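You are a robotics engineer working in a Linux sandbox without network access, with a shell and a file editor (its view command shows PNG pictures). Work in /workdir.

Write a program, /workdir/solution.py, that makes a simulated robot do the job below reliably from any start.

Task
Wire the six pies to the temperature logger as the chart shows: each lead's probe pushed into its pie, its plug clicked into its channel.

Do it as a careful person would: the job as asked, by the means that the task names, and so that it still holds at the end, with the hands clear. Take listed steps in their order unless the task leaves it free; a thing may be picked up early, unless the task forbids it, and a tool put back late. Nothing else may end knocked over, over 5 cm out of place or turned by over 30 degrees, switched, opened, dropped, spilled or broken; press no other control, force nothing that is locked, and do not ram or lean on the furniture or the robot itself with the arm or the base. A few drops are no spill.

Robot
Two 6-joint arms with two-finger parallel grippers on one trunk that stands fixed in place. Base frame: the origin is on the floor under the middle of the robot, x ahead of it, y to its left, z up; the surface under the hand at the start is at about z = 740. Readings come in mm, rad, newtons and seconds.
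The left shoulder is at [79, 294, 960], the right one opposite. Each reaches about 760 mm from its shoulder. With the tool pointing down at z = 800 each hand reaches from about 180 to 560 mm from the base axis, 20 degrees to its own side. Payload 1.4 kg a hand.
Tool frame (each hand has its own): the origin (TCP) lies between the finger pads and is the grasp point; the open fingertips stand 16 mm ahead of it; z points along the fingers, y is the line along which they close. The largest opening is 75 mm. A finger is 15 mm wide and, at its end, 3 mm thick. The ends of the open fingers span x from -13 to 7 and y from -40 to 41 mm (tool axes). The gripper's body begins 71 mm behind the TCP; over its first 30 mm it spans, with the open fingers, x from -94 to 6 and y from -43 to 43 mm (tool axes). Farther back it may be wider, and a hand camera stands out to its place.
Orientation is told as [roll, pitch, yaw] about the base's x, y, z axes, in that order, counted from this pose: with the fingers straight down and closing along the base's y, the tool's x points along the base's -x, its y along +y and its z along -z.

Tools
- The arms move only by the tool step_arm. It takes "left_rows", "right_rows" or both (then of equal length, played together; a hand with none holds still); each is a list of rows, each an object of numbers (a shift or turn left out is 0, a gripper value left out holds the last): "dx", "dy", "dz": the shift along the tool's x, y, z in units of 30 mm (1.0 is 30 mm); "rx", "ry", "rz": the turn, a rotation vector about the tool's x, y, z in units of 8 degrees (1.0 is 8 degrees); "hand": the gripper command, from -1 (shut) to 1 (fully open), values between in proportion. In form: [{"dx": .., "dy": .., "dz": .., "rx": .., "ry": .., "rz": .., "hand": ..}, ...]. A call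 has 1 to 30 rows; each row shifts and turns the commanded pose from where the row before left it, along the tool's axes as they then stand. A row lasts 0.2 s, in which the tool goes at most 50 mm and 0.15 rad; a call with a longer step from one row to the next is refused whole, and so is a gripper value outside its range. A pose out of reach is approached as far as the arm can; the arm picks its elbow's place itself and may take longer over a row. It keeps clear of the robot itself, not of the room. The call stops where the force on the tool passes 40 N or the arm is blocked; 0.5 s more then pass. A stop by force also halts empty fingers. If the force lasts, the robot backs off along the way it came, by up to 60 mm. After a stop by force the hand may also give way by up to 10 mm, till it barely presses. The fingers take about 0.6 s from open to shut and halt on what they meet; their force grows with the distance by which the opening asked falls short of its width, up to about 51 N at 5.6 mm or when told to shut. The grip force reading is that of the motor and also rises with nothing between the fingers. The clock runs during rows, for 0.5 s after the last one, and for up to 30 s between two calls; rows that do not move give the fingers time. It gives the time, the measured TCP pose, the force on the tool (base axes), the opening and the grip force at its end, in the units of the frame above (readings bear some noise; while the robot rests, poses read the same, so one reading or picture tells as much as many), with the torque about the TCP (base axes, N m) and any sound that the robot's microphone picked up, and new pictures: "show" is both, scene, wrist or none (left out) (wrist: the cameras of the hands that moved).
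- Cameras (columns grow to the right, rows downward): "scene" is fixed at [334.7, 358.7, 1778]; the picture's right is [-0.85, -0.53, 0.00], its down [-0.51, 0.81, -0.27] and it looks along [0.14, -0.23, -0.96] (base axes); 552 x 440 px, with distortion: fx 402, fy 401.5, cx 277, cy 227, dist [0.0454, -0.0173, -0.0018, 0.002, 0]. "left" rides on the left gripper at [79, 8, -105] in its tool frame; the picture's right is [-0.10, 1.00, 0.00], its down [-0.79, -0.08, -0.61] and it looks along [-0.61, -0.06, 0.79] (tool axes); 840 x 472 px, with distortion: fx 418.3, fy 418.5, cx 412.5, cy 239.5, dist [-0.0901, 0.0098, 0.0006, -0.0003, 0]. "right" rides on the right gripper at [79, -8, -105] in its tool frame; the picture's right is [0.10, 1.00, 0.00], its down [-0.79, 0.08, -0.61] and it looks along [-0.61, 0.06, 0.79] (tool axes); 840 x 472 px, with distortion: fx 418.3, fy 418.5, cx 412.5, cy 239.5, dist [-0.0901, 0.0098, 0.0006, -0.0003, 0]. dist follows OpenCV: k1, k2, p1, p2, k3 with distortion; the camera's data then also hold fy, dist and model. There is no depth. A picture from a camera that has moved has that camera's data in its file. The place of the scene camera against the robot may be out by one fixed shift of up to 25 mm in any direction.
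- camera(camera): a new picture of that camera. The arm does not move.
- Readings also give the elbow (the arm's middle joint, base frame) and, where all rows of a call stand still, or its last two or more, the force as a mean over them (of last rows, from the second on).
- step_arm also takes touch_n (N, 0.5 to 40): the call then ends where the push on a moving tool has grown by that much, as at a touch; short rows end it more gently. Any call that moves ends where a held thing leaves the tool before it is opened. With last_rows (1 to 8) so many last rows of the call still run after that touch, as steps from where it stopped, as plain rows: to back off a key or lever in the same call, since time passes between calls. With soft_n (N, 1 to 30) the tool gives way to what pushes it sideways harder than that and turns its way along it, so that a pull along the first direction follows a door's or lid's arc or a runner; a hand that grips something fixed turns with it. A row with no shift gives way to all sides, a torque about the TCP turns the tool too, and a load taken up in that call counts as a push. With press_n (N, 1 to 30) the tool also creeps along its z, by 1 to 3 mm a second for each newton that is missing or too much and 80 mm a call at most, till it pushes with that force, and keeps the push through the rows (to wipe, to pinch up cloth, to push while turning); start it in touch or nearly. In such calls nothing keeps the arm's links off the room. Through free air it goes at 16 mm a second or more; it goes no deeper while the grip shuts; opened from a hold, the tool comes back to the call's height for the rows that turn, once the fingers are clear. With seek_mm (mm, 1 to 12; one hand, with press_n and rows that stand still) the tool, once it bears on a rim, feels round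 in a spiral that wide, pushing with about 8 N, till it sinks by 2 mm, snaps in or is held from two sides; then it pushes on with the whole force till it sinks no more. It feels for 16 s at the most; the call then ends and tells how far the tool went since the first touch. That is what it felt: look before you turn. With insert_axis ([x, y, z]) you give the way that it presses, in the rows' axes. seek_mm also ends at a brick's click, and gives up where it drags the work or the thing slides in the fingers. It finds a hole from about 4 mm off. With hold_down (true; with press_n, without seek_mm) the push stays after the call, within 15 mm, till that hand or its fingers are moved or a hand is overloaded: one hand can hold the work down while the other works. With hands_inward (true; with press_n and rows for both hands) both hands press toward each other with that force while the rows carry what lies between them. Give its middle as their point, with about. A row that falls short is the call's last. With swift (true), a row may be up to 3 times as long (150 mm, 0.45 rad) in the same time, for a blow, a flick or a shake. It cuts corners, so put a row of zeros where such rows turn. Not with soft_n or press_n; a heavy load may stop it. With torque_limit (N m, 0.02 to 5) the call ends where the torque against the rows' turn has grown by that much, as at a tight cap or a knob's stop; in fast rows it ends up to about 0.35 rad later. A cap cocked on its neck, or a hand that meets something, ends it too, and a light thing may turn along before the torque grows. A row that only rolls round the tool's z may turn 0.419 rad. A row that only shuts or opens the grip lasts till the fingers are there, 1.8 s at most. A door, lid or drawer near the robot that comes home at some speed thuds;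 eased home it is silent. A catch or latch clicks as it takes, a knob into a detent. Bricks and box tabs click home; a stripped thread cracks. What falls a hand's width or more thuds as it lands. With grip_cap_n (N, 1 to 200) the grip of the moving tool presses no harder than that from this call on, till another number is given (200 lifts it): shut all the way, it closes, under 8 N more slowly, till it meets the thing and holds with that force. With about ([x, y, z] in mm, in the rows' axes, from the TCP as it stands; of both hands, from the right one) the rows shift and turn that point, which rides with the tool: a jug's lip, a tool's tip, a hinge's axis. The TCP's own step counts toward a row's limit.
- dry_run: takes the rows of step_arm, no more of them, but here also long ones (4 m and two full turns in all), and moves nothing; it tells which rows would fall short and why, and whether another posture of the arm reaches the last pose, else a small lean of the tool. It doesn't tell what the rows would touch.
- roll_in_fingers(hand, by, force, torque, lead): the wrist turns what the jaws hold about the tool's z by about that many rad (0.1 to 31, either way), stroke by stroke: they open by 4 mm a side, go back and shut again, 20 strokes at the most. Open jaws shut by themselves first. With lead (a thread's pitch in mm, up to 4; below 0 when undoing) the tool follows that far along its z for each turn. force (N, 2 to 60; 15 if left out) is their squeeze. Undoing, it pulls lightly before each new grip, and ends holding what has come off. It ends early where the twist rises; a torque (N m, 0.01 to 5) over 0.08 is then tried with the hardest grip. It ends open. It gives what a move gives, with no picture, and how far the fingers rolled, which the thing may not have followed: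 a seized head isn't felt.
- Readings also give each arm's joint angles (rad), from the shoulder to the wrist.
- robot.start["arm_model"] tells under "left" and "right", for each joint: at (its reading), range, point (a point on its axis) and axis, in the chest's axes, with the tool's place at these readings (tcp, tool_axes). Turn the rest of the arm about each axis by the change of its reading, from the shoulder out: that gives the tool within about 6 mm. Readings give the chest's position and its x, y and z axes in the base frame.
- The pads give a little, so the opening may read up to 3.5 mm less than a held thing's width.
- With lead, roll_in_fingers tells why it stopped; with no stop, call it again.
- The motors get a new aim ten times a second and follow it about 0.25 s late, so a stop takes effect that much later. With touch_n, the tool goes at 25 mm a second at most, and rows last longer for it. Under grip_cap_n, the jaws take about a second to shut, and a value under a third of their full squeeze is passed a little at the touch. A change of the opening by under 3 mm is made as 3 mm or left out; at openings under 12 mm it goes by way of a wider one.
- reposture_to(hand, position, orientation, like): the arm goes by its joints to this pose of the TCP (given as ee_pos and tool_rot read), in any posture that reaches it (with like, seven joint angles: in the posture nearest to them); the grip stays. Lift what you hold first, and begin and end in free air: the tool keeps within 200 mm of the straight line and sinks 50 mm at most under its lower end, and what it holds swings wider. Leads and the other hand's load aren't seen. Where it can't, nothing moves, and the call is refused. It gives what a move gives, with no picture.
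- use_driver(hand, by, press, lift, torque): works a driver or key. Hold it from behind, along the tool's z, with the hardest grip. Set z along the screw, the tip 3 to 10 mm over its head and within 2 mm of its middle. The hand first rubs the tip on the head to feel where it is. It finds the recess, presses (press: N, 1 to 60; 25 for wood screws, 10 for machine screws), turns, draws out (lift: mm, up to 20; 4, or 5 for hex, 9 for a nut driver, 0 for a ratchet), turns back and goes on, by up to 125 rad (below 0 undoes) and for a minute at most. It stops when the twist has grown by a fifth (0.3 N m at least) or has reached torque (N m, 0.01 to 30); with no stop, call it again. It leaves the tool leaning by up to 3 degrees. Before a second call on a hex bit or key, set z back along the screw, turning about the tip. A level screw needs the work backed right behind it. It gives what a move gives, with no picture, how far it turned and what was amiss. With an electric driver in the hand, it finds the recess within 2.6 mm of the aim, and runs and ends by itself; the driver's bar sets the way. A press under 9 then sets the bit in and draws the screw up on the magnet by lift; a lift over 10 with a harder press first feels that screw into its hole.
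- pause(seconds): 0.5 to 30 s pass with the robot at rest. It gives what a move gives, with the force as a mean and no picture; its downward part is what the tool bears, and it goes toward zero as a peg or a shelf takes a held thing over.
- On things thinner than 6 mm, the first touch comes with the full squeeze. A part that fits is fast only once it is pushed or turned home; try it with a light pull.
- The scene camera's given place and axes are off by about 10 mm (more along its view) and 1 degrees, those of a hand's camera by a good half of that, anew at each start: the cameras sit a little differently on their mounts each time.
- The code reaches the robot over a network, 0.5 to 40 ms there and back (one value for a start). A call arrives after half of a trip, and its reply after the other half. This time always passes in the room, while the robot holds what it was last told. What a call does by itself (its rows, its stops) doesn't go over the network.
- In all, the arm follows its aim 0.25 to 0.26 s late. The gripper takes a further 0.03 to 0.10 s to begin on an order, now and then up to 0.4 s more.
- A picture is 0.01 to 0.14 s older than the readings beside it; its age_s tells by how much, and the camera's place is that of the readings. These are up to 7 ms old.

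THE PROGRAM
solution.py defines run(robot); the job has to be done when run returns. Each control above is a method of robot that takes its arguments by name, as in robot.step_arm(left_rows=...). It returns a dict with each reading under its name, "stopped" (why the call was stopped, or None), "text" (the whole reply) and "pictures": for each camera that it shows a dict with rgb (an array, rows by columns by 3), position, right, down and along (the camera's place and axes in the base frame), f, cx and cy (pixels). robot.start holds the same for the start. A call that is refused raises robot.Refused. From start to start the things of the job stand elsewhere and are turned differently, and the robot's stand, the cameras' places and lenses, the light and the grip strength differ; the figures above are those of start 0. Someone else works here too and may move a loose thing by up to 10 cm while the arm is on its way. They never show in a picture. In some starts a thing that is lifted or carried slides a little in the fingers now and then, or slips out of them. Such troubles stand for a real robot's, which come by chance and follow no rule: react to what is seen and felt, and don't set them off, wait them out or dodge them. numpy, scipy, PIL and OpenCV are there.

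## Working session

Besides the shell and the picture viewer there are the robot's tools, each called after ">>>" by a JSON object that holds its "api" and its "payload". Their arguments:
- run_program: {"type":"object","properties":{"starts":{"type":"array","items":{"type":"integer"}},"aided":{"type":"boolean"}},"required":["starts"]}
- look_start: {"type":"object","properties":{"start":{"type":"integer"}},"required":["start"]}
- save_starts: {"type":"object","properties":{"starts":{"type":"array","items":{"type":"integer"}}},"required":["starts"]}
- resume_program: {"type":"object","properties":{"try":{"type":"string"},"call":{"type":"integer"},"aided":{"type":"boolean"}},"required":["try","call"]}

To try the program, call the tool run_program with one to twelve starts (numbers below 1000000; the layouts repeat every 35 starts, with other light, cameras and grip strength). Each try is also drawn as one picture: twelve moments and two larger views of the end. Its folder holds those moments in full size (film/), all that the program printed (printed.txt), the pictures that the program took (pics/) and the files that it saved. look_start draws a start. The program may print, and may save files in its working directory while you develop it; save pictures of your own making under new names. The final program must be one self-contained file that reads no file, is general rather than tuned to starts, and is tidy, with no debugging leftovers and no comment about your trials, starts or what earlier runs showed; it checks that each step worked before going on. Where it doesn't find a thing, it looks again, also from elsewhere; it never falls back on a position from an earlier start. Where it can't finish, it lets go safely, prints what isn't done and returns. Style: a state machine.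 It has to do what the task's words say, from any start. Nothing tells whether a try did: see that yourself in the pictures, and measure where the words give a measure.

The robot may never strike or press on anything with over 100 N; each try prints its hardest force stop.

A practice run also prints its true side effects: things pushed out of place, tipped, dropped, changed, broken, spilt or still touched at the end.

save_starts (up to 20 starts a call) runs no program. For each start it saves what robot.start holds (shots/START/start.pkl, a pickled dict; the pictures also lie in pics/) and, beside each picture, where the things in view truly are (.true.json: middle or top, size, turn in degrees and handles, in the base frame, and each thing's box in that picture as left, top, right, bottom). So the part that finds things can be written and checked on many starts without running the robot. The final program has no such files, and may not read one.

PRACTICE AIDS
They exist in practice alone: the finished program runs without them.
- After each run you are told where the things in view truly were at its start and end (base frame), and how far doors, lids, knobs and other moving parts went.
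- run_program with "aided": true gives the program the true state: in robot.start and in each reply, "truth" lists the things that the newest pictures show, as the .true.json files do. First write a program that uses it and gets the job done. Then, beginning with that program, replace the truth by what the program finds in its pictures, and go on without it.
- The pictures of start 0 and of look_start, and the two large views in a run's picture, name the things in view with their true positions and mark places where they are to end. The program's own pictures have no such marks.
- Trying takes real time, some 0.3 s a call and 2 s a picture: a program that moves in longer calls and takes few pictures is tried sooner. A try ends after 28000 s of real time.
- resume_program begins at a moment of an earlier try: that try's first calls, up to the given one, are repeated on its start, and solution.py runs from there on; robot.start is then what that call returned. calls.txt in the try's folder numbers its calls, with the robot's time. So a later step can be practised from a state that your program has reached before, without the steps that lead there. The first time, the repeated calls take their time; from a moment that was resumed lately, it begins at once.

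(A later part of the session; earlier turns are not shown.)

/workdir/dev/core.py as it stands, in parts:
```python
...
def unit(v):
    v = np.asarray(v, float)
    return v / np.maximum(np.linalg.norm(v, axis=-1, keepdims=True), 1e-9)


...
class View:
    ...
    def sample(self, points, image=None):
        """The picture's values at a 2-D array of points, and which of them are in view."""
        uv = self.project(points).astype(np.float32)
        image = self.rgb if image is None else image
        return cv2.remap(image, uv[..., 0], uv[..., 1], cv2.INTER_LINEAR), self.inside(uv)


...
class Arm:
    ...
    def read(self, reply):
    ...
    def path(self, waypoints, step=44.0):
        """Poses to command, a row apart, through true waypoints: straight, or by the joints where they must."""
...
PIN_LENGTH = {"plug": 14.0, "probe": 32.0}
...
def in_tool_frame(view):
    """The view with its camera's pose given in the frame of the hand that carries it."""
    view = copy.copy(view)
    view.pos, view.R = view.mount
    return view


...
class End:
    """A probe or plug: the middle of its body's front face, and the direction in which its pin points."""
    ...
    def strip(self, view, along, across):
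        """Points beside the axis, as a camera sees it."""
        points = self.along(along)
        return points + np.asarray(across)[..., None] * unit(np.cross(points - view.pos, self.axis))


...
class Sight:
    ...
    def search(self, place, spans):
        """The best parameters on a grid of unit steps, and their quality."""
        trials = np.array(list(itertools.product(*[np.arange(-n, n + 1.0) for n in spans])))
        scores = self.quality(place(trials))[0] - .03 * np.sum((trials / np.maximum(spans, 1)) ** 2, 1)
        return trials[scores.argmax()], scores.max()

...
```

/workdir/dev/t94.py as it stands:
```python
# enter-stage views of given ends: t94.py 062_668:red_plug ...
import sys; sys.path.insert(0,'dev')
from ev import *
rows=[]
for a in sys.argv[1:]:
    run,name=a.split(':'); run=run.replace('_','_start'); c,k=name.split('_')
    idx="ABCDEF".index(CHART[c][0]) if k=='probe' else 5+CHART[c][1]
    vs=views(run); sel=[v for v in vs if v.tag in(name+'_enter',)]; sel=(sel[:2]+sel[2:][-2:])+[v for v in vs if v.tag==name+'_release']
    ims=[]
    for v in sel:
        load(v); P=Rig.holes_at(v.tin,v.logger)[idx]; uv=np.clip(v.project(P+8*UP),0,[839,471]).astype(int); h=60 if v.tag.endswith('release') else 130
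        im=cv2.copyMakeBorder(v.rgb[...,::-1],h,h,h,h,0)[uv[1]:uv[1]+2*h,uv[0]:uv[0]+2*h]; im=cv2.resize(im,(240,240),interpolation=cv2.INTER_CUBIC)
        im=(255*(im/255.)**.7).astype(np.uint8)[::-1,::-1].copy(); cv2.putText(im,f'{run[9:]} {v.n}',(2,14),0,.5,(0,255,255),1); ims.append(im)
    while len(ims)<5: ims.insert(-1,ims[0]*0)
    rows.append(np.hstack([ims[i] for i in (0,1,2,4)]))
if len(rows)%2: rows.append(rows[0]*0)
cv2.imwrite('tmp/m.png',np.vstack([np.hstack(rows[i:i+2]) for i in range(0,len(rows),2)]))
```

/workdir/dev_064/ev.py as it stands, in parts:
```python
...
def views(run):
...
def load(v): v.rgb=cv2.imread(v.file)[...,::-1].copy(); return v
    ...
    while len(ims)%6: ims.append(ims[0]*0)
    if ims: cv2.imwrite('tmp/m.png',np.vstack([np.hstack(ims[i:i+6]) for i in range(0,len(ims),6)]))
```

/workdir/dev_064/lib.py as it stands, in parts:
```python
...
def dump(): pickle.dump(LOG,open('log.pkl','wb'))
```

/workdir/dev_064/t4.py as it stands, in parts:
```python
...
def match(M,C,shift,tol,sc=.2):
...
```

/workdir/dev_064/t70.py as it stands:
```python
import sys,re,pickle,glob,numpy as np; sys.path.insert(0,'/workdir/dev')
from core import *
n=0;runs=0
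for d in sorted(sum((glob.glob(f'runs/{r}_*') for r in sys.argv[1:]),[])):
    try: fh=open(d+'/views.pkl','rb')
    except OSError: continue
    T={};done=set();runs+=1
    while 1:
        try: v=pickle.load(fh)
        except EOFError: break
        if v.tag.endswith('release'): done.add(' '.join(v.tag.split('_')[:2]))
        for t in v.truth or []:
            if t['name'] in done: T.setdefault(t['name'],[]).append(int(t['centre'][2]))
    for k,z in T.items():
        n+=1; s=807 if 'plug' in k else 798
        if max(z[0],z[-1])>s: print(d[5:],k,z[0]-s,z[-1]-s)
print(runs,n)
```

```bash
cd /workdir; grep -n "def in_hand" -A22 dev/p5_pick.py; grep -n "def swung" -A14 dev/p5_pick.py dev/p6_pivot.py; sed -n 195,237p dev/p1_geom.py; cat dev/harness.py | head -80
```

```text
197:def in_hand(view, colour, held, spans, spread, trust=0.0, known=None, least=.2):
198-    """The held end, in the tool frame, as its hand's camera shows it with at least some quality.
199-
200-    Its size tells its distance only roughly, so that gets the given trust. For the rest the end
201-    keeps its expected distance or, if a known direction is given, its expected place along that."""
202-    view = in_tool_frame(view)
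203-    sight, place = Sight(view, colour, own_hand(view)), near_held(End(held.kind, held.front + held.seeming, held.axis))
204-    found = sight.refine(place, sight.search(place, spans)[0], np.array(spread))
205-    H.draw(view, [found], "hand", 100)  # dev
206-    if not holding(view) or found.quality < least:
207-        raise Trouble("the %s %s is not in the fingers" % (colour, held.kind))
208-    found.gain = found.quality - sight.quality(place(np.zeros((1, 5))))[0][0]
209-    ray = unit(found.tip - view.pos)
210-    known = ray if known is None else known
211-    farther = (found.grip - held.grip) @ known / (ray @ known)
212-    found.seeming = ray * ((1 - trust) * farther + trust * SEEMS_FARTHER)
213-    found.front = found.front - found.seeming
214-    H.log("in hand", found.grip, f"swing {swing_of(found):.1f} skew {found.axis[1] * 57:.1f} farther {farther:.1f} q{found.quality:.2f} gain{found.gain:.2f} seen{found.seen:.2f} w{view.width} needle {sight.needle(found, 17, 30):.2f}")  # dev
215-    return found
216-
217-
218:def in_hand_again(view, colour, held):
219-    """The held end as it was known, unless a new picture shows clearly that it has slipped."""
220-    found = in_hand(view, colour, held, (4, 2, 1, 0, 1), (4, 2.5, 2, .7, 2), least=-1)
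221-    H.log("slipped" if found.gain > .08 + max(held.quality - found.quality, 0) else "as before", found.tip - held.tip)  # dev
222-    return found if found.gain > .08 + max(held.quality - found.quality, 0) else held
223-
224-
225-def swung_as_seen(view, colour, held):
226-    """A held probe over its pie. If it has swung in the fingers, that hardly shows on its body, but its needle looks longer."""
227-    view, held = in_tool_frame(view), copy.copy(held)
228-    seeming = End(held.kind, held.front + held.seeming, held.axis)
229-    excess = Sight(view, colour, own_hand(view)).needle_length(seeming) - PIN_LENGTH["probe"]
230-    if excess > 3:
231-        shift = min(excess * np.tan(np.arccos(unit(seeming.tip - view.pos) @ held.axis)), 10)
232-        axis = about_y(np.degrees(shift / norm(held.tip - held.grip))) @ held.axis
233-        held.front, held.axis = held.grip + GRIP_TO_FRONT["probe"] * axis, axis
234-        H.log("SWUNG", excess, f"{swing_of(held):.1f}")  # dev
235-    return held
236-
237-
238-def lower_to_table(arm, p, R, depths):
239-    """Go down along the fingers past a pose until they bear on the table; its height by the arm's reckoning."""
240-    for depth in depths:
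dev/p5_pick.py:225:def swung_as_seen(view, colour, held):
dev/p5_pick.py-226-    """A held probe over its pie. If it has swung in the fingers, that hardly shows on its body, but its needle looks longer."""
dev/p5_pick.py-227-    view, held = in_tool_frame(view), copy.copy(held)
dev/p5_pick.py-228-    seeming = End(held.kind, held.front + held.seeming, held.axis)
dev/p5_pick.py-229-    excess = Sight(view, colour, own_hand(view)).needle_length(seeming) - PIN_LENGTH["probe"]
dev/p5_pick.py-230-    if excess > 3:
dev/p5_pick.py-231-        shift = min(excess * np.tan(np.arccos(unit(seeming.tip - view.pos) @ held.axis)), 10)
dev/p5_pick.py-232-        axis = about_y(np.degrees(shift / norm(held.tip - held.grip))) @ held.axis
dev/p5_pick.py-233-        held.front, held.axis = held.grip + GRIP_TO_FRONT["probe"] * axis, axis
dev/p5_pick.py-234-        H.log("SWUNG", excess, f"{swing_of(held):.1f}")  # dev
dev/p5_pick.py-235-    return held
dev/p5_pick.py-236-
dev/p5_pick.py-237-
dev/p5_pick.py-238-def lower_to_table(arm, p, R, depths):
dev/p5_pick.py-239-    """Go down along the fingers past a pose until they bear on the table; its height by the arm's reckoning."""
--
dev/p6_pivot.py:18:def swung(held, swing):
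dev/p6_pivot.py-19-    axis = about_y(swing) @ UP
dev/p6_pivot.py-20-    return End(held.kind, held.grip + GRIP_TO_FRONT[held.kind] * axis, axis)
dev/p6_pivot.py-21-
dev/p6_pivot.py-22-
dev/p6_pivot.py-23-def pusher_pose(holder, meeting, held, swing, lead=0.0, back=0.0):
dev/p6_pivot.py-24-    """Pose of the other hand whose fingers hold the pin at a swing; lead is added along its push."""
dev/p6_pivot.py-25-    push, along = about_y(FACING) @ [-1, 0, 0], np.array([0.0, holder.side, 0])
dev/p6_pivot.py-26-    R = np.c_[push, np.cross(along, push), along]
dev/p6_pivot.py-27-    contact = swung(held, swing).front + about_y(swing) @ [PIN_RADIUS[held.kind] - lead, 0, LEVER]
dev/p6_pivot.py-28-    return meeting[0] + meeting[1] @ (contact - R @ (PUSHING_EDGE + [0, 0, back])), meeting[1] @ R
dev/p6_pivot.py-29-
dev/p6_pivot.py-30-
dev/p6_pivot.py-31-def plan_meeting(rig, holder, held, tether):
dev/p6_pivot.py-32-    """A pose of the holding hand, beside the tin, at which both arms have room and the lead stays slack."""
    def mounted(self, p, R):
        """Pose of the camera that is said to be at (p, R), as it really sits on its mount."""
        return p + R @ self.values[:3], R @ rot(np.radians(self.values[3:6]))


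# ---------------------------------------------------------------- pictures

class View:
    """A picture with its camera's lens and pose (pos, and R with the columns right, down, along)."""

    def __init__(self, picture):
        self.rgb = picture["rgb"]
        self.focal = np.array([picture["f"], picture.get("fy", picture["f"])])
        self.centre = np.array([picture["cx"], picture["cy"]])
        self.dist = np.array(picture.get("dist", np.zeros(5)), float)
        self.pos = np.array(picture["position"], float)
        self.R = orthonormal([picture["right"], picture["down"], picture["along"]])

    def pixels(self, local):
        z = np.maximum(local[..., 2], 1e-3)
        x, y = local[..., 0] / z, local[..., 1] / z
        r2 = np.minimum(x * x + y * y, 2.5)
        k1, k2, p1, p2, k3 = self.dist
        gain = 1 + r2 * (k1 + r2 * (k2 + r2 * k3))
        return np.stack([x * gain + 2 * p1 * x * y + p2 * (r2 + 2 * x * x),
                         y * gain + p1 * (r2 + 2 * y * y) + 2 * p2 * x * y], -1) * self.focal + self.centre

    def project(self, points):
        return self.pixels((np.asarray(points, float) - self.pos) @ self.R)

    def inside(self, uv, border=1):
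        size = np.array(self.rgb.shape[1::-1])
        return np.all((uv >= border) & (uv <= size - 1 - border), -1)

    def rays(self, uv):
        K = np.array([[self.focal[0], 0, self.centre[0]], [0, self.focal[1], self.centre[1]], [0, 0, 1]])
        xy = cv2.undistortPoints(np.array(uv, float).reshape(-1, 1, 2), K, self.dist).reshape(-1, 2)
        return unit(np.c_[xy, np.ones(len(xy))] @ self.R.T).reshape(np.shape(uv)[:-1] + (3,))

    def on_plane(self, uv, z):
        rays = self.rays(uv)
        return self.pos + rays * ((z - self.pos[2]) / rays[..., 2])[..., None]

# development only: logging proxy + checkpoints
import pickle, time, glob, os, json
import numpy as np
np.set_printoptions(precision=1,suppress=True,linewidth=200)
class Proxy:
    def __init__(s,robot):
        s.__dict__['r']=robot; s.start=robot.start; s.Refused=robot.Refused; s.n=0; s.t=robot.start['t']; s.last=robot.start; s.truth={}; s.npic=0
        s.note(robot.start)
    def note(s,o):
        for t in o.get('truth',[]): s.truth[t['name']]=t
    def __getstate__(s): return dict(n=s.n,t=s.t,truth=s.truth,npic=s.npic)
    def __setstate__(s,d): s.__dict__.update(d)
    def __getattr__(s,name):
        if name.startswith('_') or name=='r': raise AttributeError(name)
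        def f(**k):
            o=getattr(s.r,name)(**k); s.n+=1; s.note(o)
            if 't' in o: s.t=o['t']; s.last=o
            with open('trace.txt','a') as fh:
                extra=[l for l in o['text'].split('\n') if not l.startswith(('left_','right_','chest','t:'))]
                kk={a:(len(b) if a.endswith('rows') else b) for a,b in k.items()}
                hs=[h for h in('left','right') if h+'_rows' in k and h+'_ee_pos' in o]
                print(s.n,s.t,name,kk,*[f"{o[h+'_ee_pos']} F{o[h+'_force']} w{o[h+'_width']} g{o[h+'_gripper_force']}" for h in hs],*extra if name!='camera' else [],file=fh)
            return o
        return f
ROBOT=None
def log(*a):
    with open('log.txt','a') as fh: print(f'[{ROBOT.n} {ROBOT.t:.0f}]',*a,file=fh)
def wrap(robot):
    global ROBOT; ROBOT=Proxy(robot); return ROBOT
def save(obj,tag):
    os.makedirs('ck',exist_ok=True)
    for a in getattr(obj,'rig',obj).arms:
        for v in a.sightings: v.rgb=np.zeros((1,1,3),np.uint8)
    pickle.dump(obj,open(f'ck/{ROBOT.n}_{tag}.pkl','wb')); log('checkpoint',tag)
def load(path,robot):
    global ROBOT
    obj=pickle.load(open(glob.glob('/workdir/runs/'+path)[0],'rb'))
    p=obj.robot if hasattr(obj,'robot') else obj.rig.robot
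    p.__dict__['r']=robot; p.start=robot.start; p.Refused=robot.Refused; p.last=robot.start; ROBOT=p
    return obj
def draw(view,ends,name=None,crop=None,sc=2,pts=()):
    import cv2, core
    im=(255*(view.rgb[...,::-1]/255.)**.7).astype(np.uint8)
    im=cv2.resize(im,None,fx=sc,fy=sc,interpolation=cv2.INTER_CUBIC)
    P=lambda p:tuple(np.round((view.project(p)+.5)*sc*8-4).astype(int).tolist())
    for e,col in zip(ends,[(0,255,255),(255,0,255),(255,255,0),(0,0,255)]*3):
        L=core.BODY_LENGTH[e.kind]
        for s,t in [(0,5.5),(0,-5.5),(-L,5.5),(-L,-5.5),(-L/2,5.5),(-L/2,-5.5),(0,0),(core.PIN_LENGTH[e.kind],0)]:
            cv2.circle(im,P(e.strip(view,np.array(float(s)),np.array(float(t)))),12,col,-1,cv2.LINE_AA,3)
    for p in pts: cv2.circle(im,P(p),12,(0,255,0),-1,cv2.LINE_AA,3)
    if crop:
        c=(view.project(ends[0].front if len(ends) else pts[0])*sc).astype(int); h=crop*sc
        im=cv2.copyMakeBorder(im,h,h,h,h,0); c=np.clip(c,0,np.array(view.rgb.shape[1::-1])*sc); im=im[c[1]:c[1]+2*h,c[0]:c[0]+2*h]
    if name: os.makedirs('dbg',exist_ok=True); cv2.imwrite(f'dbg/{ROBOT.n:04d}_{name}.png',im)
    return im

def seen(view):
    import copy
    v=copy.copy(view); del v.rgb; v.arm=view.arm.name; v.mount=view.arm.camera_mount; v.n=ROBOT.n; v.tag=TAG
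    v.truth=ROBOT.last.get('truth'); v.tin,v.logger=view.arm.rig.tin,view.arm.rig.logger
    with open('views.pkl','ab') as fh: pickle.dump(v,fh)
TAG=''
def truth_end(colour,kind):
    t=ROBOT.truth.get(f'{colour} {kind}')
    return t and (t['centre'],t.get('yaw',0)+90,t.get('tilt'))

def record(name,item):
    with open(name+'.pkl','ab') as fh: pickle.dump((ROBOT.n,item),fh)
def records(path):
    with open(path,'rb') as fh:
        while True:
            try: yield pickle.load(fh)
            except EOFError: return
STOP=None
def state(job):
    global TAG
    t=job.task; TAG=f"{t.colour}_{t.kind}_{job.state}" if t and job.state!='choose' else job.state
    tr=t and ROBOT.truth.get(f'{t.colour} {t.kind}')
    log('STATE',TAG,f'cpu{time.process_time():.0f}',*((tr['centre'],tr.get('tilt')) if tr and job.state in('choose','approach','recover') else ()))
    if job.state!='survey':
```

```bash
cd /workdir; sed -n 80,100p dev/harness.py; ls runs/065_start1064/ck | sort -n | head -16; cat > dev/t95.py <<'E'
# dataset of touch views with the held end
import sys; sys.path.insert(0,'dev')
from ev import *
import re
from multiprocessing import Pool
def one(run):
    vs=views(run); out=[]
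    cks=sorted((int(f.split('/')[-1].split('_')[0]),f) for f in glob.glob(f'runs/{run}/ck/*.pkl'))
    log=open(f'runs/{run}/log.txt').read()
    touches={int(m[1]):(int(m[2]),float(m[3]),float(m[4]),m[5]=='True') for m in re.finditer(r'\[(\d+) \d+\] touch (\d) miss (\S+) (\S+) seen (\w+)',log)}
    brushed=[int(m[1]) for m in re.finditer(r'\[(\d+) \d+\] brushed',log)]
    for n,f in cks:
        if not f.endswith('_push.pkl'): continue
        job=pickle.load(open(f,'rb')); name='_'.join(f.split('/')[-1].split('_')[1:3])
        en=[m for m,g in cks if g.endswith(name+'_enter.pkl') and m<n]
        if not en: continue
        sel=[v for v in vs if v.tag==name+'_enter' and en[-1]<v.n<=n and v.n in touches]
        if not sel or n-sel[-1].n>12: continue
        for v in sel:
            v.truth=None
            out.append(dict(run=run,name=name,v=v,held=job.held,touch=touches[v.n],last=v is sel[-1],brushed=any(en[-1]<b<n for b in brushed)))
    return out
if __name__=='__main__':
    runs=[r.split('/')[-1] for r in sorted(sum((glob.glob(f'runs/{r}_*') for r in sys.argv[1:]),[]))]
    D=sum(Pool(2).map(one,runs),[]); pickle.dump(D,open('tmp/touches.pkl','wb'))
    print(len(D),sum(d['last'] for d in D),sum(d['last'] and d['brushed'] for d in D))
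E
time python3 dev/t95.py 059 060 062 065
```

```text
    if job.state!='survey':
        os.makedirs('ck',exist_ok=True); pickle.dump(job,open(f'ck/{ROBOT.n}_{TAG}.pkl','wb'))
    if STOP and STOP(job): job.state='finish'

def upgrade(job):
    job.rig.popped=getattr(job.rig,"popped",False)
    if isinstance(job.rig.standing,set): job.rig.standing={t.hole:t.colour for t in job.tasks if t.hole in job.rig.standing}
    for top in job.rig.tops:
        top.end_kind='probe' if top.name=='tin' else 'plug'
        if not hasattr(top,'pushes'): top.first_place,top.pushes=top.pose[:2].copy(),0
    return job
68_plan.pkl
72_choose.pkl
73_black_probe_seek.pkl
77_black_probe_approach.pkl
80_black_probe_pick.pkl
88_black_probe_lift.pkl
90_black_probe_swing.pkl
106_black_probe_hover.pkl
109_black_probe_enter.pkl
130_black_probe_push.pkl
147_black_probe_release.pkl
156_black_plug_seek.pkl
156_choose.pkl
160_black_plug_approach.pkl
163_black_plug_pick.pkl
171_black_plug_lift.pkl
1241 563 553
real	0m5.249s
user	0m5.372s
sys	0m0.552s
```

```bash
cd /workdir; cat > dev/t96.py <<'E'
# rectified patches round the pin
import sys; sys.path.insert(0,'dev')
from ev import *
from multiprocessing import Pool
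def patch(d):
    v=load(copy.copy(d['v'])); h=d['held']; t=in_tool_frame(v); e=End(h.kind,h.front+h.seeming,h.axis)
    L=PIN_LENGTH[h.kind]
    al=np.arange(-4,L+14,.4); ac=np.arange(-12,12.01,.4)
    im,seen=t.sample(e.strip(t,al[:,None],[ac]))
    cosv=unit(e.tip-t.pos)@e.axis
    return im,cosv
if __name__=='__main__':
    D=pickle.load(open('tmp/touches.pkl','rb'))
    for d,(im,c) in zip(D,Pool(2).map(patch,D)): d['im'],d['cos']=im,c
    pickle.dump(D,open('tmp/touches2.pkl','wb'))
E
time python3 dev/t96.py; cat > dev/t97.py <<'E'
import sys; sys.path.insert(0,'dev')
from ev import *
D=pickle.load(open('tmp/touches2.pkl','rb'))
BAD=set("059_647:white_plug 060_642:red_plug 060_650:purple_probe 060_650:red_plug 060_655:blue_probe 062_668:red_plug 062_671:blue_probe 065_1064:purple_probe 065_1067:blue_plug".split())
ONE=set("059_639:green_plug 062_696:black_plug 062_696:white_plug 065_1081:black_plug".split())
key=lambda d:d['run'].replace('start','')+':'+d['name']
def sheet(ds,cols=28,lab=None,sc=1):
    ims=[]
    for d in ds:
        im=(255*(d['im'][...,::-1]/255.)**.7).astype(np.uint8); im=cv2.resize(im,None,fx=sc,fy=sc,interpolation=cv2.INTER_CUBIC)
        im=cv2.copyMakeBorder(im,2,2,2,2,0,value=(0,0,255) if key(d) in BAD else (0,255,255) if key(d) in ONE else (0,0,0))
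        if lab: cv2.putText(im,lab(d),(3,11),0,.35,(0,255,255),1)
        ims.append(im)
    while len(ims)%cols: ims.append(ims[0]*0)
    return np.vstack([np.hstack(ims[i:i+cols]) for i in range(0,len(ims),cols)])
if __name__=='__main__':
    ds=[d for d in D if d['last'] and d['held'].kind==sys.argv[1]]
    print(len(ds),np.percentile([d['cos'] for d in ds],[0,50,100]).round(2).tolist())
    cv2.imwrite('tmp/m.png',sheet(ds))
E
python3 dev/t97.py plug
```

```text
282 [0.15, 0.55, 0.71]
real	0m10.627s
user	0m17.161s
sys	0m0.855s
```

View /workdir/tmp/m.png

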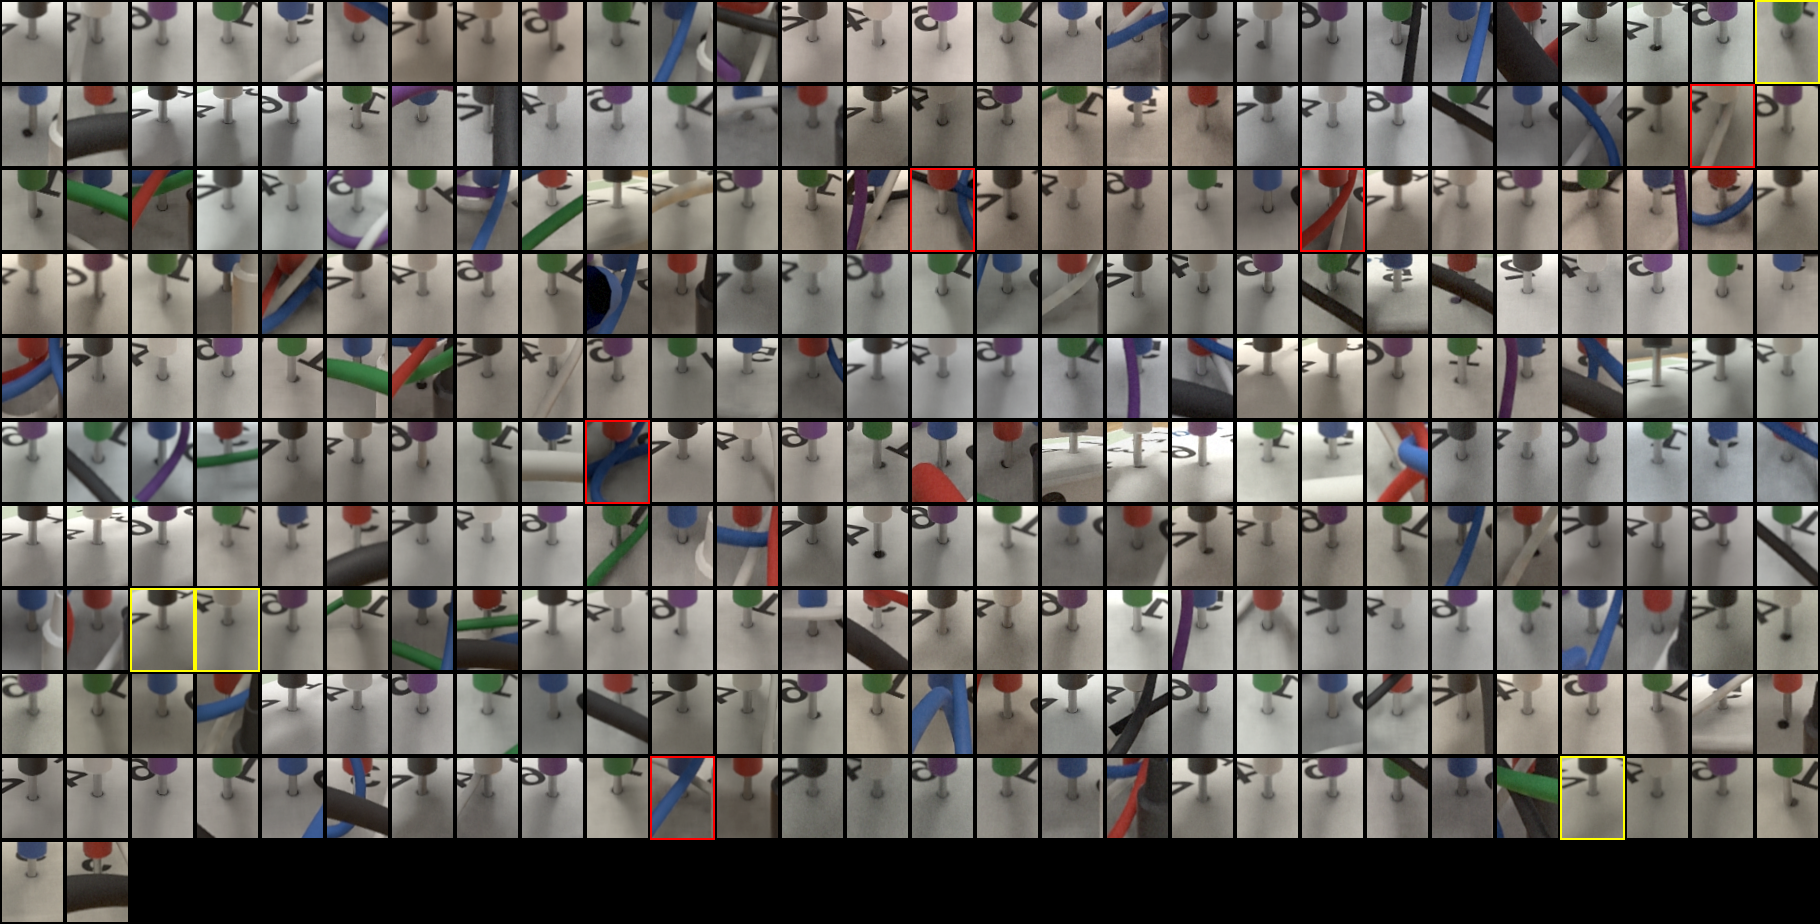

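```bash
cd /workdir; python3 dev/t97.py probe
```

```text
281 [0.56, 0.67, 0.79]
```

View /workdir/tmp/m.png

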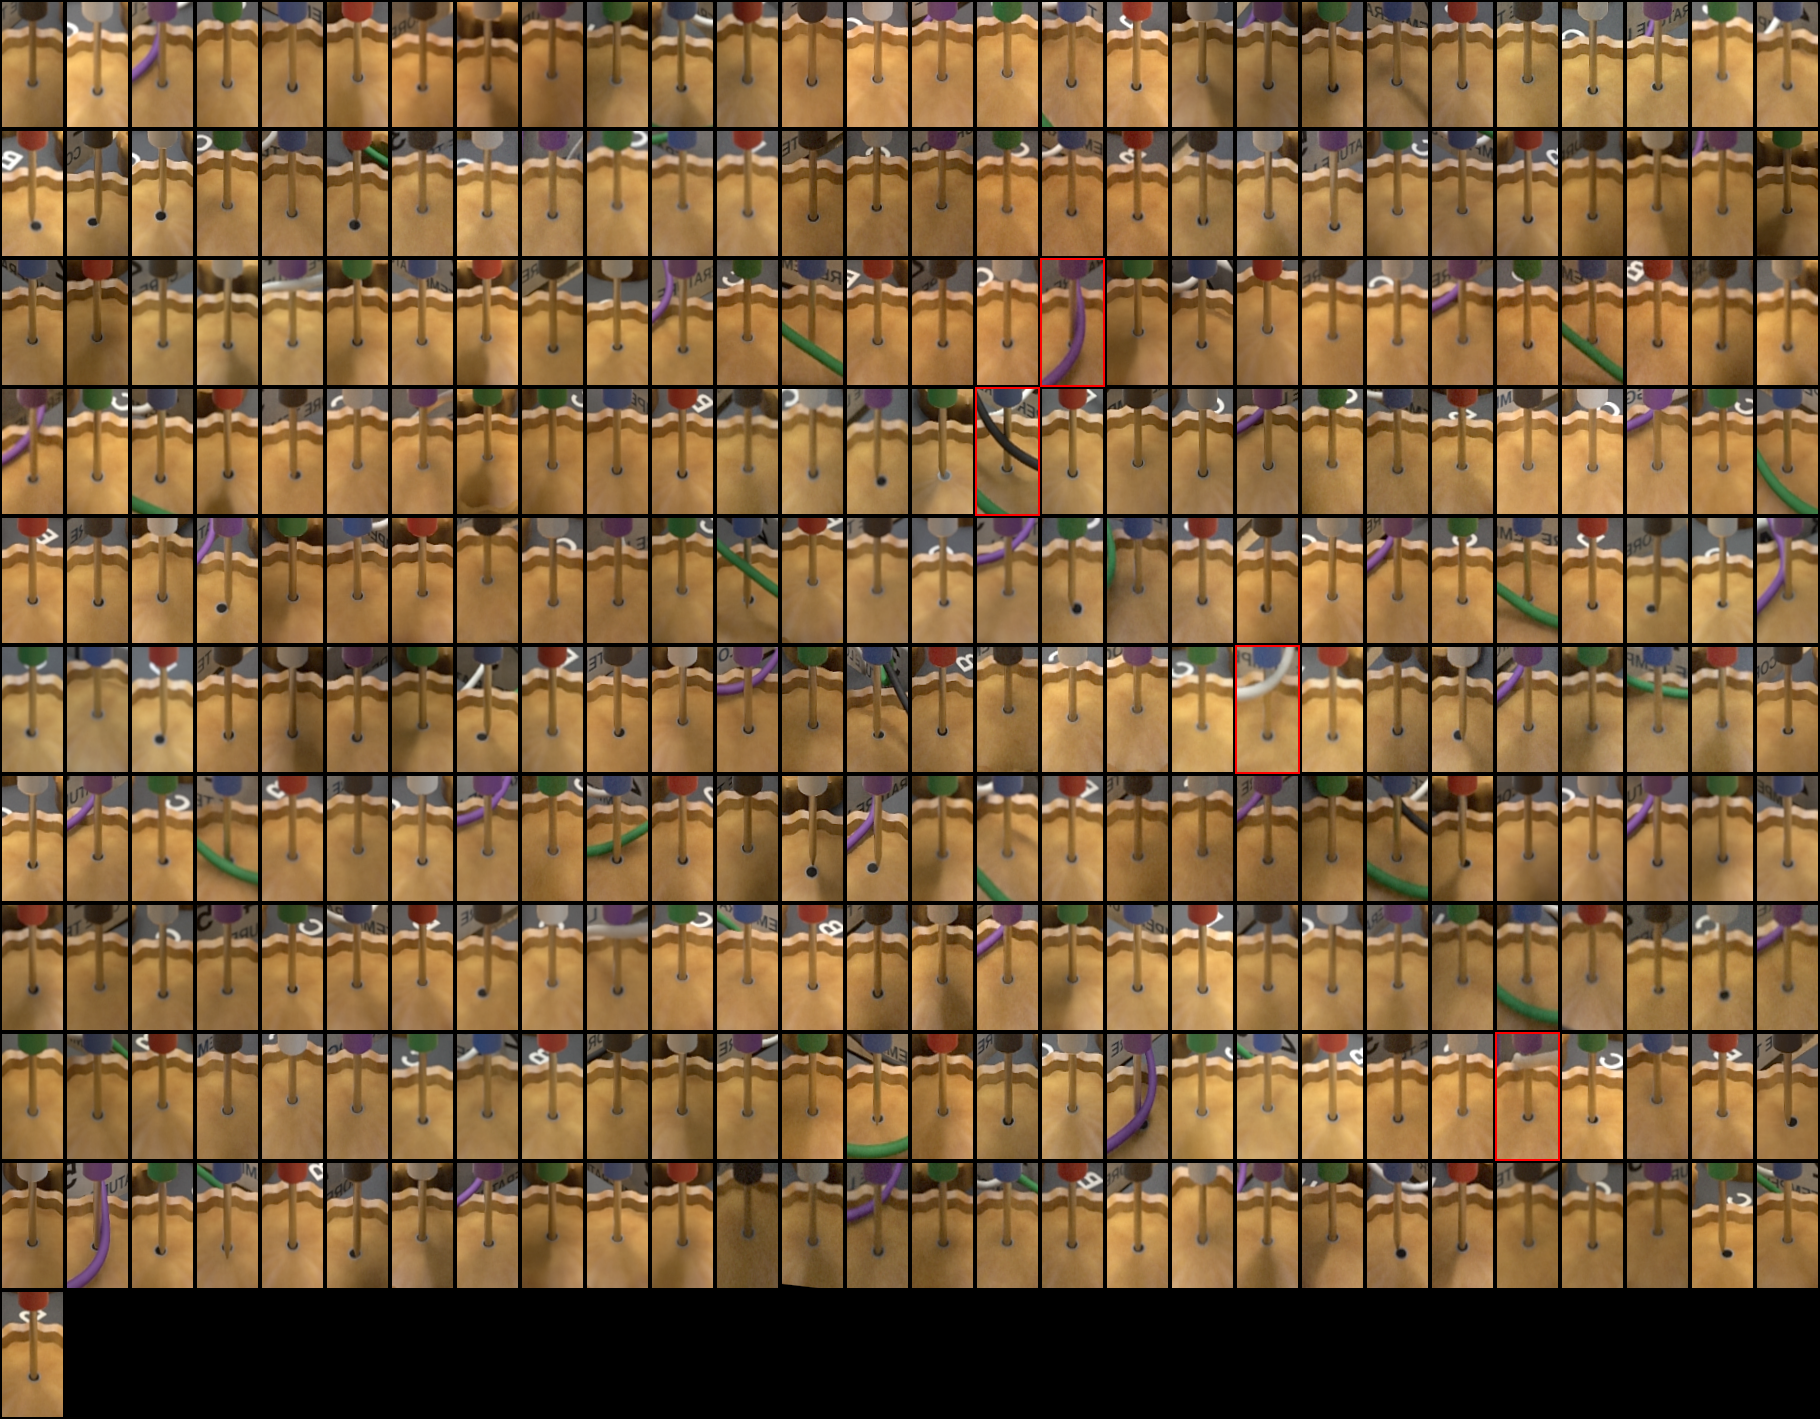

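```bash
cd /workdir; ls runs | cut -c1-3 | uniq -c | awk '$1>=6{printf "%s(%s) ",$2,$1}'; echo; for r in 040 042 044 046 048 050 052 054 055 056 057 058; do if ls runs/${r}_*/views.pkl >/dev/null 2>&1; then echo "== $r brushed: $(cat runs/${r}_*/log.txt | grep -c brushed)"; python3 dev/t70.py $r 2>&1 | awk '$4>=2||$5>=2||NF==2'; fi; done; grep -h "^BRUSHED" dev_*/p7_insert.py; grep -n "def press" -A32 dev/p2_arm.py
```

```text
013(8) 017(6) 024(6) 025(10) 027(12) 031(12) 032(12) 033(9) 034(10) 040(12) 046(12) 054(12) 055(12) 059(12) 060(12) 062(12) 064(12) 065(12) 
== 040 brushed: 0
040_start455 white plug 4 5
040_start467 blue probe 3 3
040_start486 red plug 2 2
12 134
== 044 brushed: 0
1 0
== 046 brushed: 0
046_start519 white plug 2 3
12 134
== 048 brushed: 0
1 0
== 052 brushed: 0
1 1
== 054 brushed: 0
054_start532 white plug 3 3
054_start544 red plug 2 2
054_start592 blue probe 3 3
12 129
== 055 brushed: 0
055_start606 blue probe 2 3
12 132
== 056 brushed: 0
1 0
== 057 brushed: 1
1 1
== 058 brushed: 1
1 1
BRUSHED = {"plug": [(26, 18, 2.5)], "probe": [(18, 18, 2.5), (40, 40, 10)]}
BRUSHED = {"plug": [(26, 18, 2.5)], "probe": [(18, 18, 2.5), (40, 40, 10)]}
190:    def press(self, read_pose, forces, point=np.zeros(3)):
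191-        """Command the tool to stay at a read pose, or pass through several, and push with one force after the other.
192-
193-        Such a command lies far beyond the tool, and must not be one that the controller would cut short."""
194-        q = self.joints_for(read_pose)
195-        if q.ndim > 1:
196-            q = q + STICKING * np.tanh(np.diff(q, axis=0, prepend=[self.joints_for(self.read_pose)]) / .0005)
197-        for wrist, share in ((1, 1), (.85, 1), (.7, 1), (.5, 1), (.25, 1), (.5, .8), (.5, .6), (.5, .4)):
198-            poses = list(zip(*self.pushing(q, share * np.asarray(forces), point, wrist)))
199-            if not np.any(forces) or self.accepts(poses):
200-                if wrist < 1: H.log("wrist", wrist, share)  # dev
201-                return self.rig.drive({self: poses}, contact=True)
202-        raise Trouble("the %s arm has no room to push" % self.name)
203-
204-    def relax(self):
205-        """Stop pushing on whatever the tool touches."""
206-        self.press(self.read_pose, np.zeros((2, 3)))
207-        if norm(self.force) > 10 or not self.in_step:
208-            self.get_in_step()
209-
210-    def stay(self, rows=1, opening=None, **options):
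211-        return self.rig.drive({self: [self.commanded] * rows}, opening, contact=True, **options)
212-
213-    def view(self, picture):
214-        view = View(picture)
215-        view.arm, view.q, view.direction = self, self.q, self.direction
216-        view.width, view.read_pose = self.width, (view.pos, view.R)
217-        view.wood, view.mount = self.wood, self.camera_mount
218-        self.locate(view)
219-        return view
220-
221-    def locate(self, view):
222-        posture = Posture(self.kin, view.q, view.direction)cat: 'runs/048_*/log.txt': No such file or directory
```

```bash
cd /workdir; python3 dev/t94.py 040_455:white_plug 040_467:blue_probe 040_486:red_plug 046_519:white_plug 054_532:white_plug 054_544:red_plug 054_592:blue_probe 055_606:blue_probe
```

```text
(no output)
```

View /workdir/tmp/m.png

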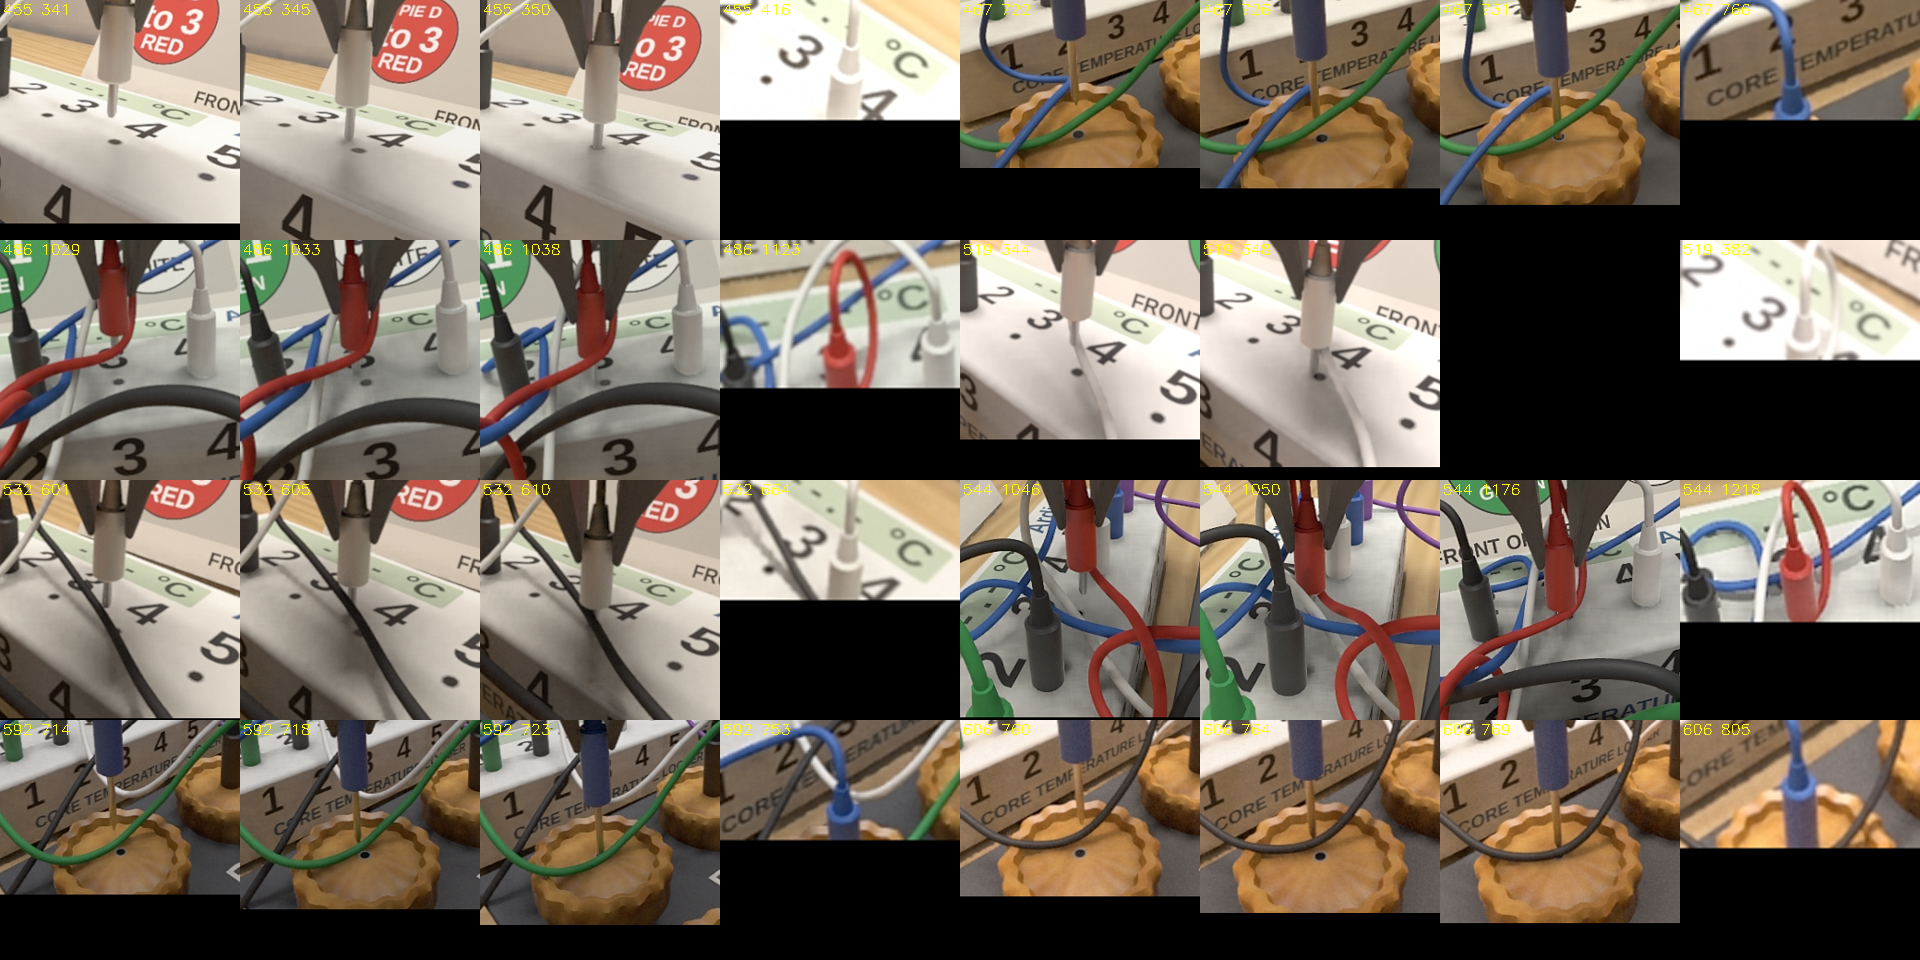

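```bash
cd /workdir; cat > dev/t98.py <<'E'
import sys; sys.path.insert(0,'dev')
from t97 import *
import re
for d in D:
    if not d['brushed'] and d['touch'][0]==0:
        log=open(f"runs/{d['run']}/log.txt").read(); n=d['v'].n
        print(key(d),'BAD' if key(d) in BAD else '')
        for l in log.split('\n'):
            m=re.match(r'\[(\d+) \d+\] (touch|stir|sink)',l)
            if m and n<=int(m[1])<=n+12: print('    ',l[:130])
dep={'plug':[],'probe':[]}
for d in D:
    if d['touch'][0]==0:
        log=open(f"runs/{d['run']}/log.txt").read(); dep[d['held'].kind].append(float(re.search(r'\[%d \d+\] touch 0.*?depth (\S+)'%d['v'].n,log)[1]))
for k in dep: print(k,np.percentile(dep[k],[0,1,5,50,95,99,100]))
E
python3 dev/t98.py
```

```text
060_650:red_plug BAD
     [1021 917] touch 0 miss -2.2 -1.1 seen True depth -0.2 by reading [-0.1 -0.5 -0.2] [1.9 0.7 6.6]
     [1025 921] touch 1 miss 5.7 -0.0 seen True depth 3.0 by reading [ 0.4 -1.   3.2] [ 0.2 -0.6  2.3]
     [1027 924] stir 7.2 [ 0.5  0.4 -4.3] [-3.9  1.   3. ]
     [1029 925] sink 11.0 [ 0.1 -0.3  8.1]
060_653:white_probe 
     [266 246] touch 0 miss 2.5 1.0 seen True depth 2.8 by reading [0.7 1.1 2.8] [0.4 2.6 0.3]
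     [270 250] touch 1 miss -8.7 -1.4 seen True depth -0.6 by reading [-5.4 -0.5 -3.4] [0.2 0.5 3.4]
     [274 254] touch 2 miss 1.0 0.5 seen True depth 2.4 by reading [-0.9 -1.5  2.4] [1.4 0.2 1.5]
     [276 256] stir 5.3 [ 0.1  0.4 -3.3] [0.7 1.2 0.2]
     [278 257] sink 10.9 [2.3 2.7 1.2]
060_657:red_plug 
     [955 902] touch 0 miss -5.0 -2.2 seen False depth 0.5 by reading [-5.  -2.2  0.5] [-1.1  0.2  2.5]
     [959 906] touch 1 miss 2.4 -0.0 seen True depth 2.6 by reading [-1.  -1.1  2.6] [-1.5  0.4  1.2]
     [961 909] stir 3.6 [ 0.6 -0.6 -1.8] [ 4.6 -3.1  5.3]
     [963 910] sink 10.3 [ 0.8 -1.   9.1]
062_668:white_probe 
     [298 277] touch 0 miss 0.0 0.4 seen True depth 1.3 by reading [-0.2  0.   1.3] [0.9 1.3 2.5]
     [302 280] touch 1 miss 1.1 0.3 seen True depth 3.4 by reading [-0.6  0.3  2.1] [ 2.8  3.9 -0.3]
     [304 283] stir 7.6 [-0.4  0.4 -4.3] [2.1 1.2 0.5]
     [306 284] sink 9.0 [-1.  -1.   5.5]
062_669:red_plug 
     [1085 978] touch 0 miss -2.6 -0.2 seen True depth 1.1 by reading [-2.3 -1.3  1.1] [-0.1 -1.   4.6]
     [1089 982] touch 1 miss 1.7 -2.0 seen True depth 2.9 by reading [ 0.6 -0.8  1.8] [-1.4 -0.2  3.3]
     [1091 984] stir 5.3 [-0.6 -1.5 -2.7] [ 3.3 -3.   3.1]
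     [1093 985] sink 11.2 [-0.8 -0.2  7.2]
062_684:white_probe 
     [267 250] touch 0 miss 0.4 0.4 seen True depth 1.1 by reading [0.4 1.2 1.1] [ 1.7  1.4 -0.4]
     [271 254] touch 1 miss -5.9 1.6 seen True depth -0.8 by reading [-4.   1.8 -1.9] [1.2 1.  3.7]
     [275 257] touch 2 miss 0.4 -2.1 seen True depth 0.3 by reading [ 0.3 -1.9  0.3] [2.  1.3 3.4]
     [277 260] stir 0.0 [ 1.6 -1.5  0.2] [0.7 0.6 1.4]
062_693:blue_plug 
     [950 872] touch 0 miss -3.0 -0.3 seen False depth 1.2 by reading [-3.  -0.3  1.2] [ 0.3 -2.7  3.8]
     [954 876] touch 1 miss 0.5 0.4 seen False depth 5.0 by reading [0.5 0.4 5. ] [-0.1 -0.4  2.7]
     [956 878] stir 5.8 [ 0.9  0.3 -0.9] [ 3.5 -1.9  4.6]
     [958 880] sink 11.1 [ 0.1 -0.3  7.8]
065_1052:red_plug 
     [1032 925] touch 0 miss -3.0 -1.6 seen True depth 2.1 by reading [-3.7 -1.5  2.1] [-4.9  3.4  2.6]
     [1036 929] touch 1 miss 2.4 0.4 seen True depth 5.0 by reading [ 0.6 -0.5  2.9] [ 1.5 -0.7  1.8]
     [1038 932] stir 5.9 [ 1.2  0.9 -1. ] [ 3.7 -1.6  4.5]
     [1040 933] sink 11.5 [-0.5 -0.5  6. ]
065_1069:black_plug 
     [197 186] touch 0 miss -2.9 -0.5 seen True depth 0.7 by reading [-2.6 -0.4  0.7] [4.  2.4 2.2]
     [201 190] touch 1 miss 6.3 0.1 seen True depth 5.6 by reading [ 1.3 -0.   4.8] [ 0.3 -0.4  1.7]
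     [203 191] sink 10.1 [1.1 1.6 8.9]
065_1072:red_plug 
     [1125 992] touch 0 miss -4.2 -4.0 seen False depth -1.5 by reading [-4.2 -4.  -1.5] [-0.7 -0.1  2.6]
     [1129 996] touch 1 miss -5.6 1.2 seen True depth -1.5 by reading [ 0.6  0.4 -1.5] [-1.5  0.7  2.8]
     [1133 1000] touch 2 miss -2.3 1.4 seen True depth 0.5 by reading [-1.4  2.5  0.5] [-1.   0.7  4.3]
     [1135 1002] stir 0.4 [-0.6 -0.2 -0.1] [-1.2  1.9  4.5]
plug [-2.7 -2.7 -1.5  0.1  1.7  3.   4.6]
probe [-3.7 -2.9 -2.2 -0.5  0.7  1.7  3.5]
```

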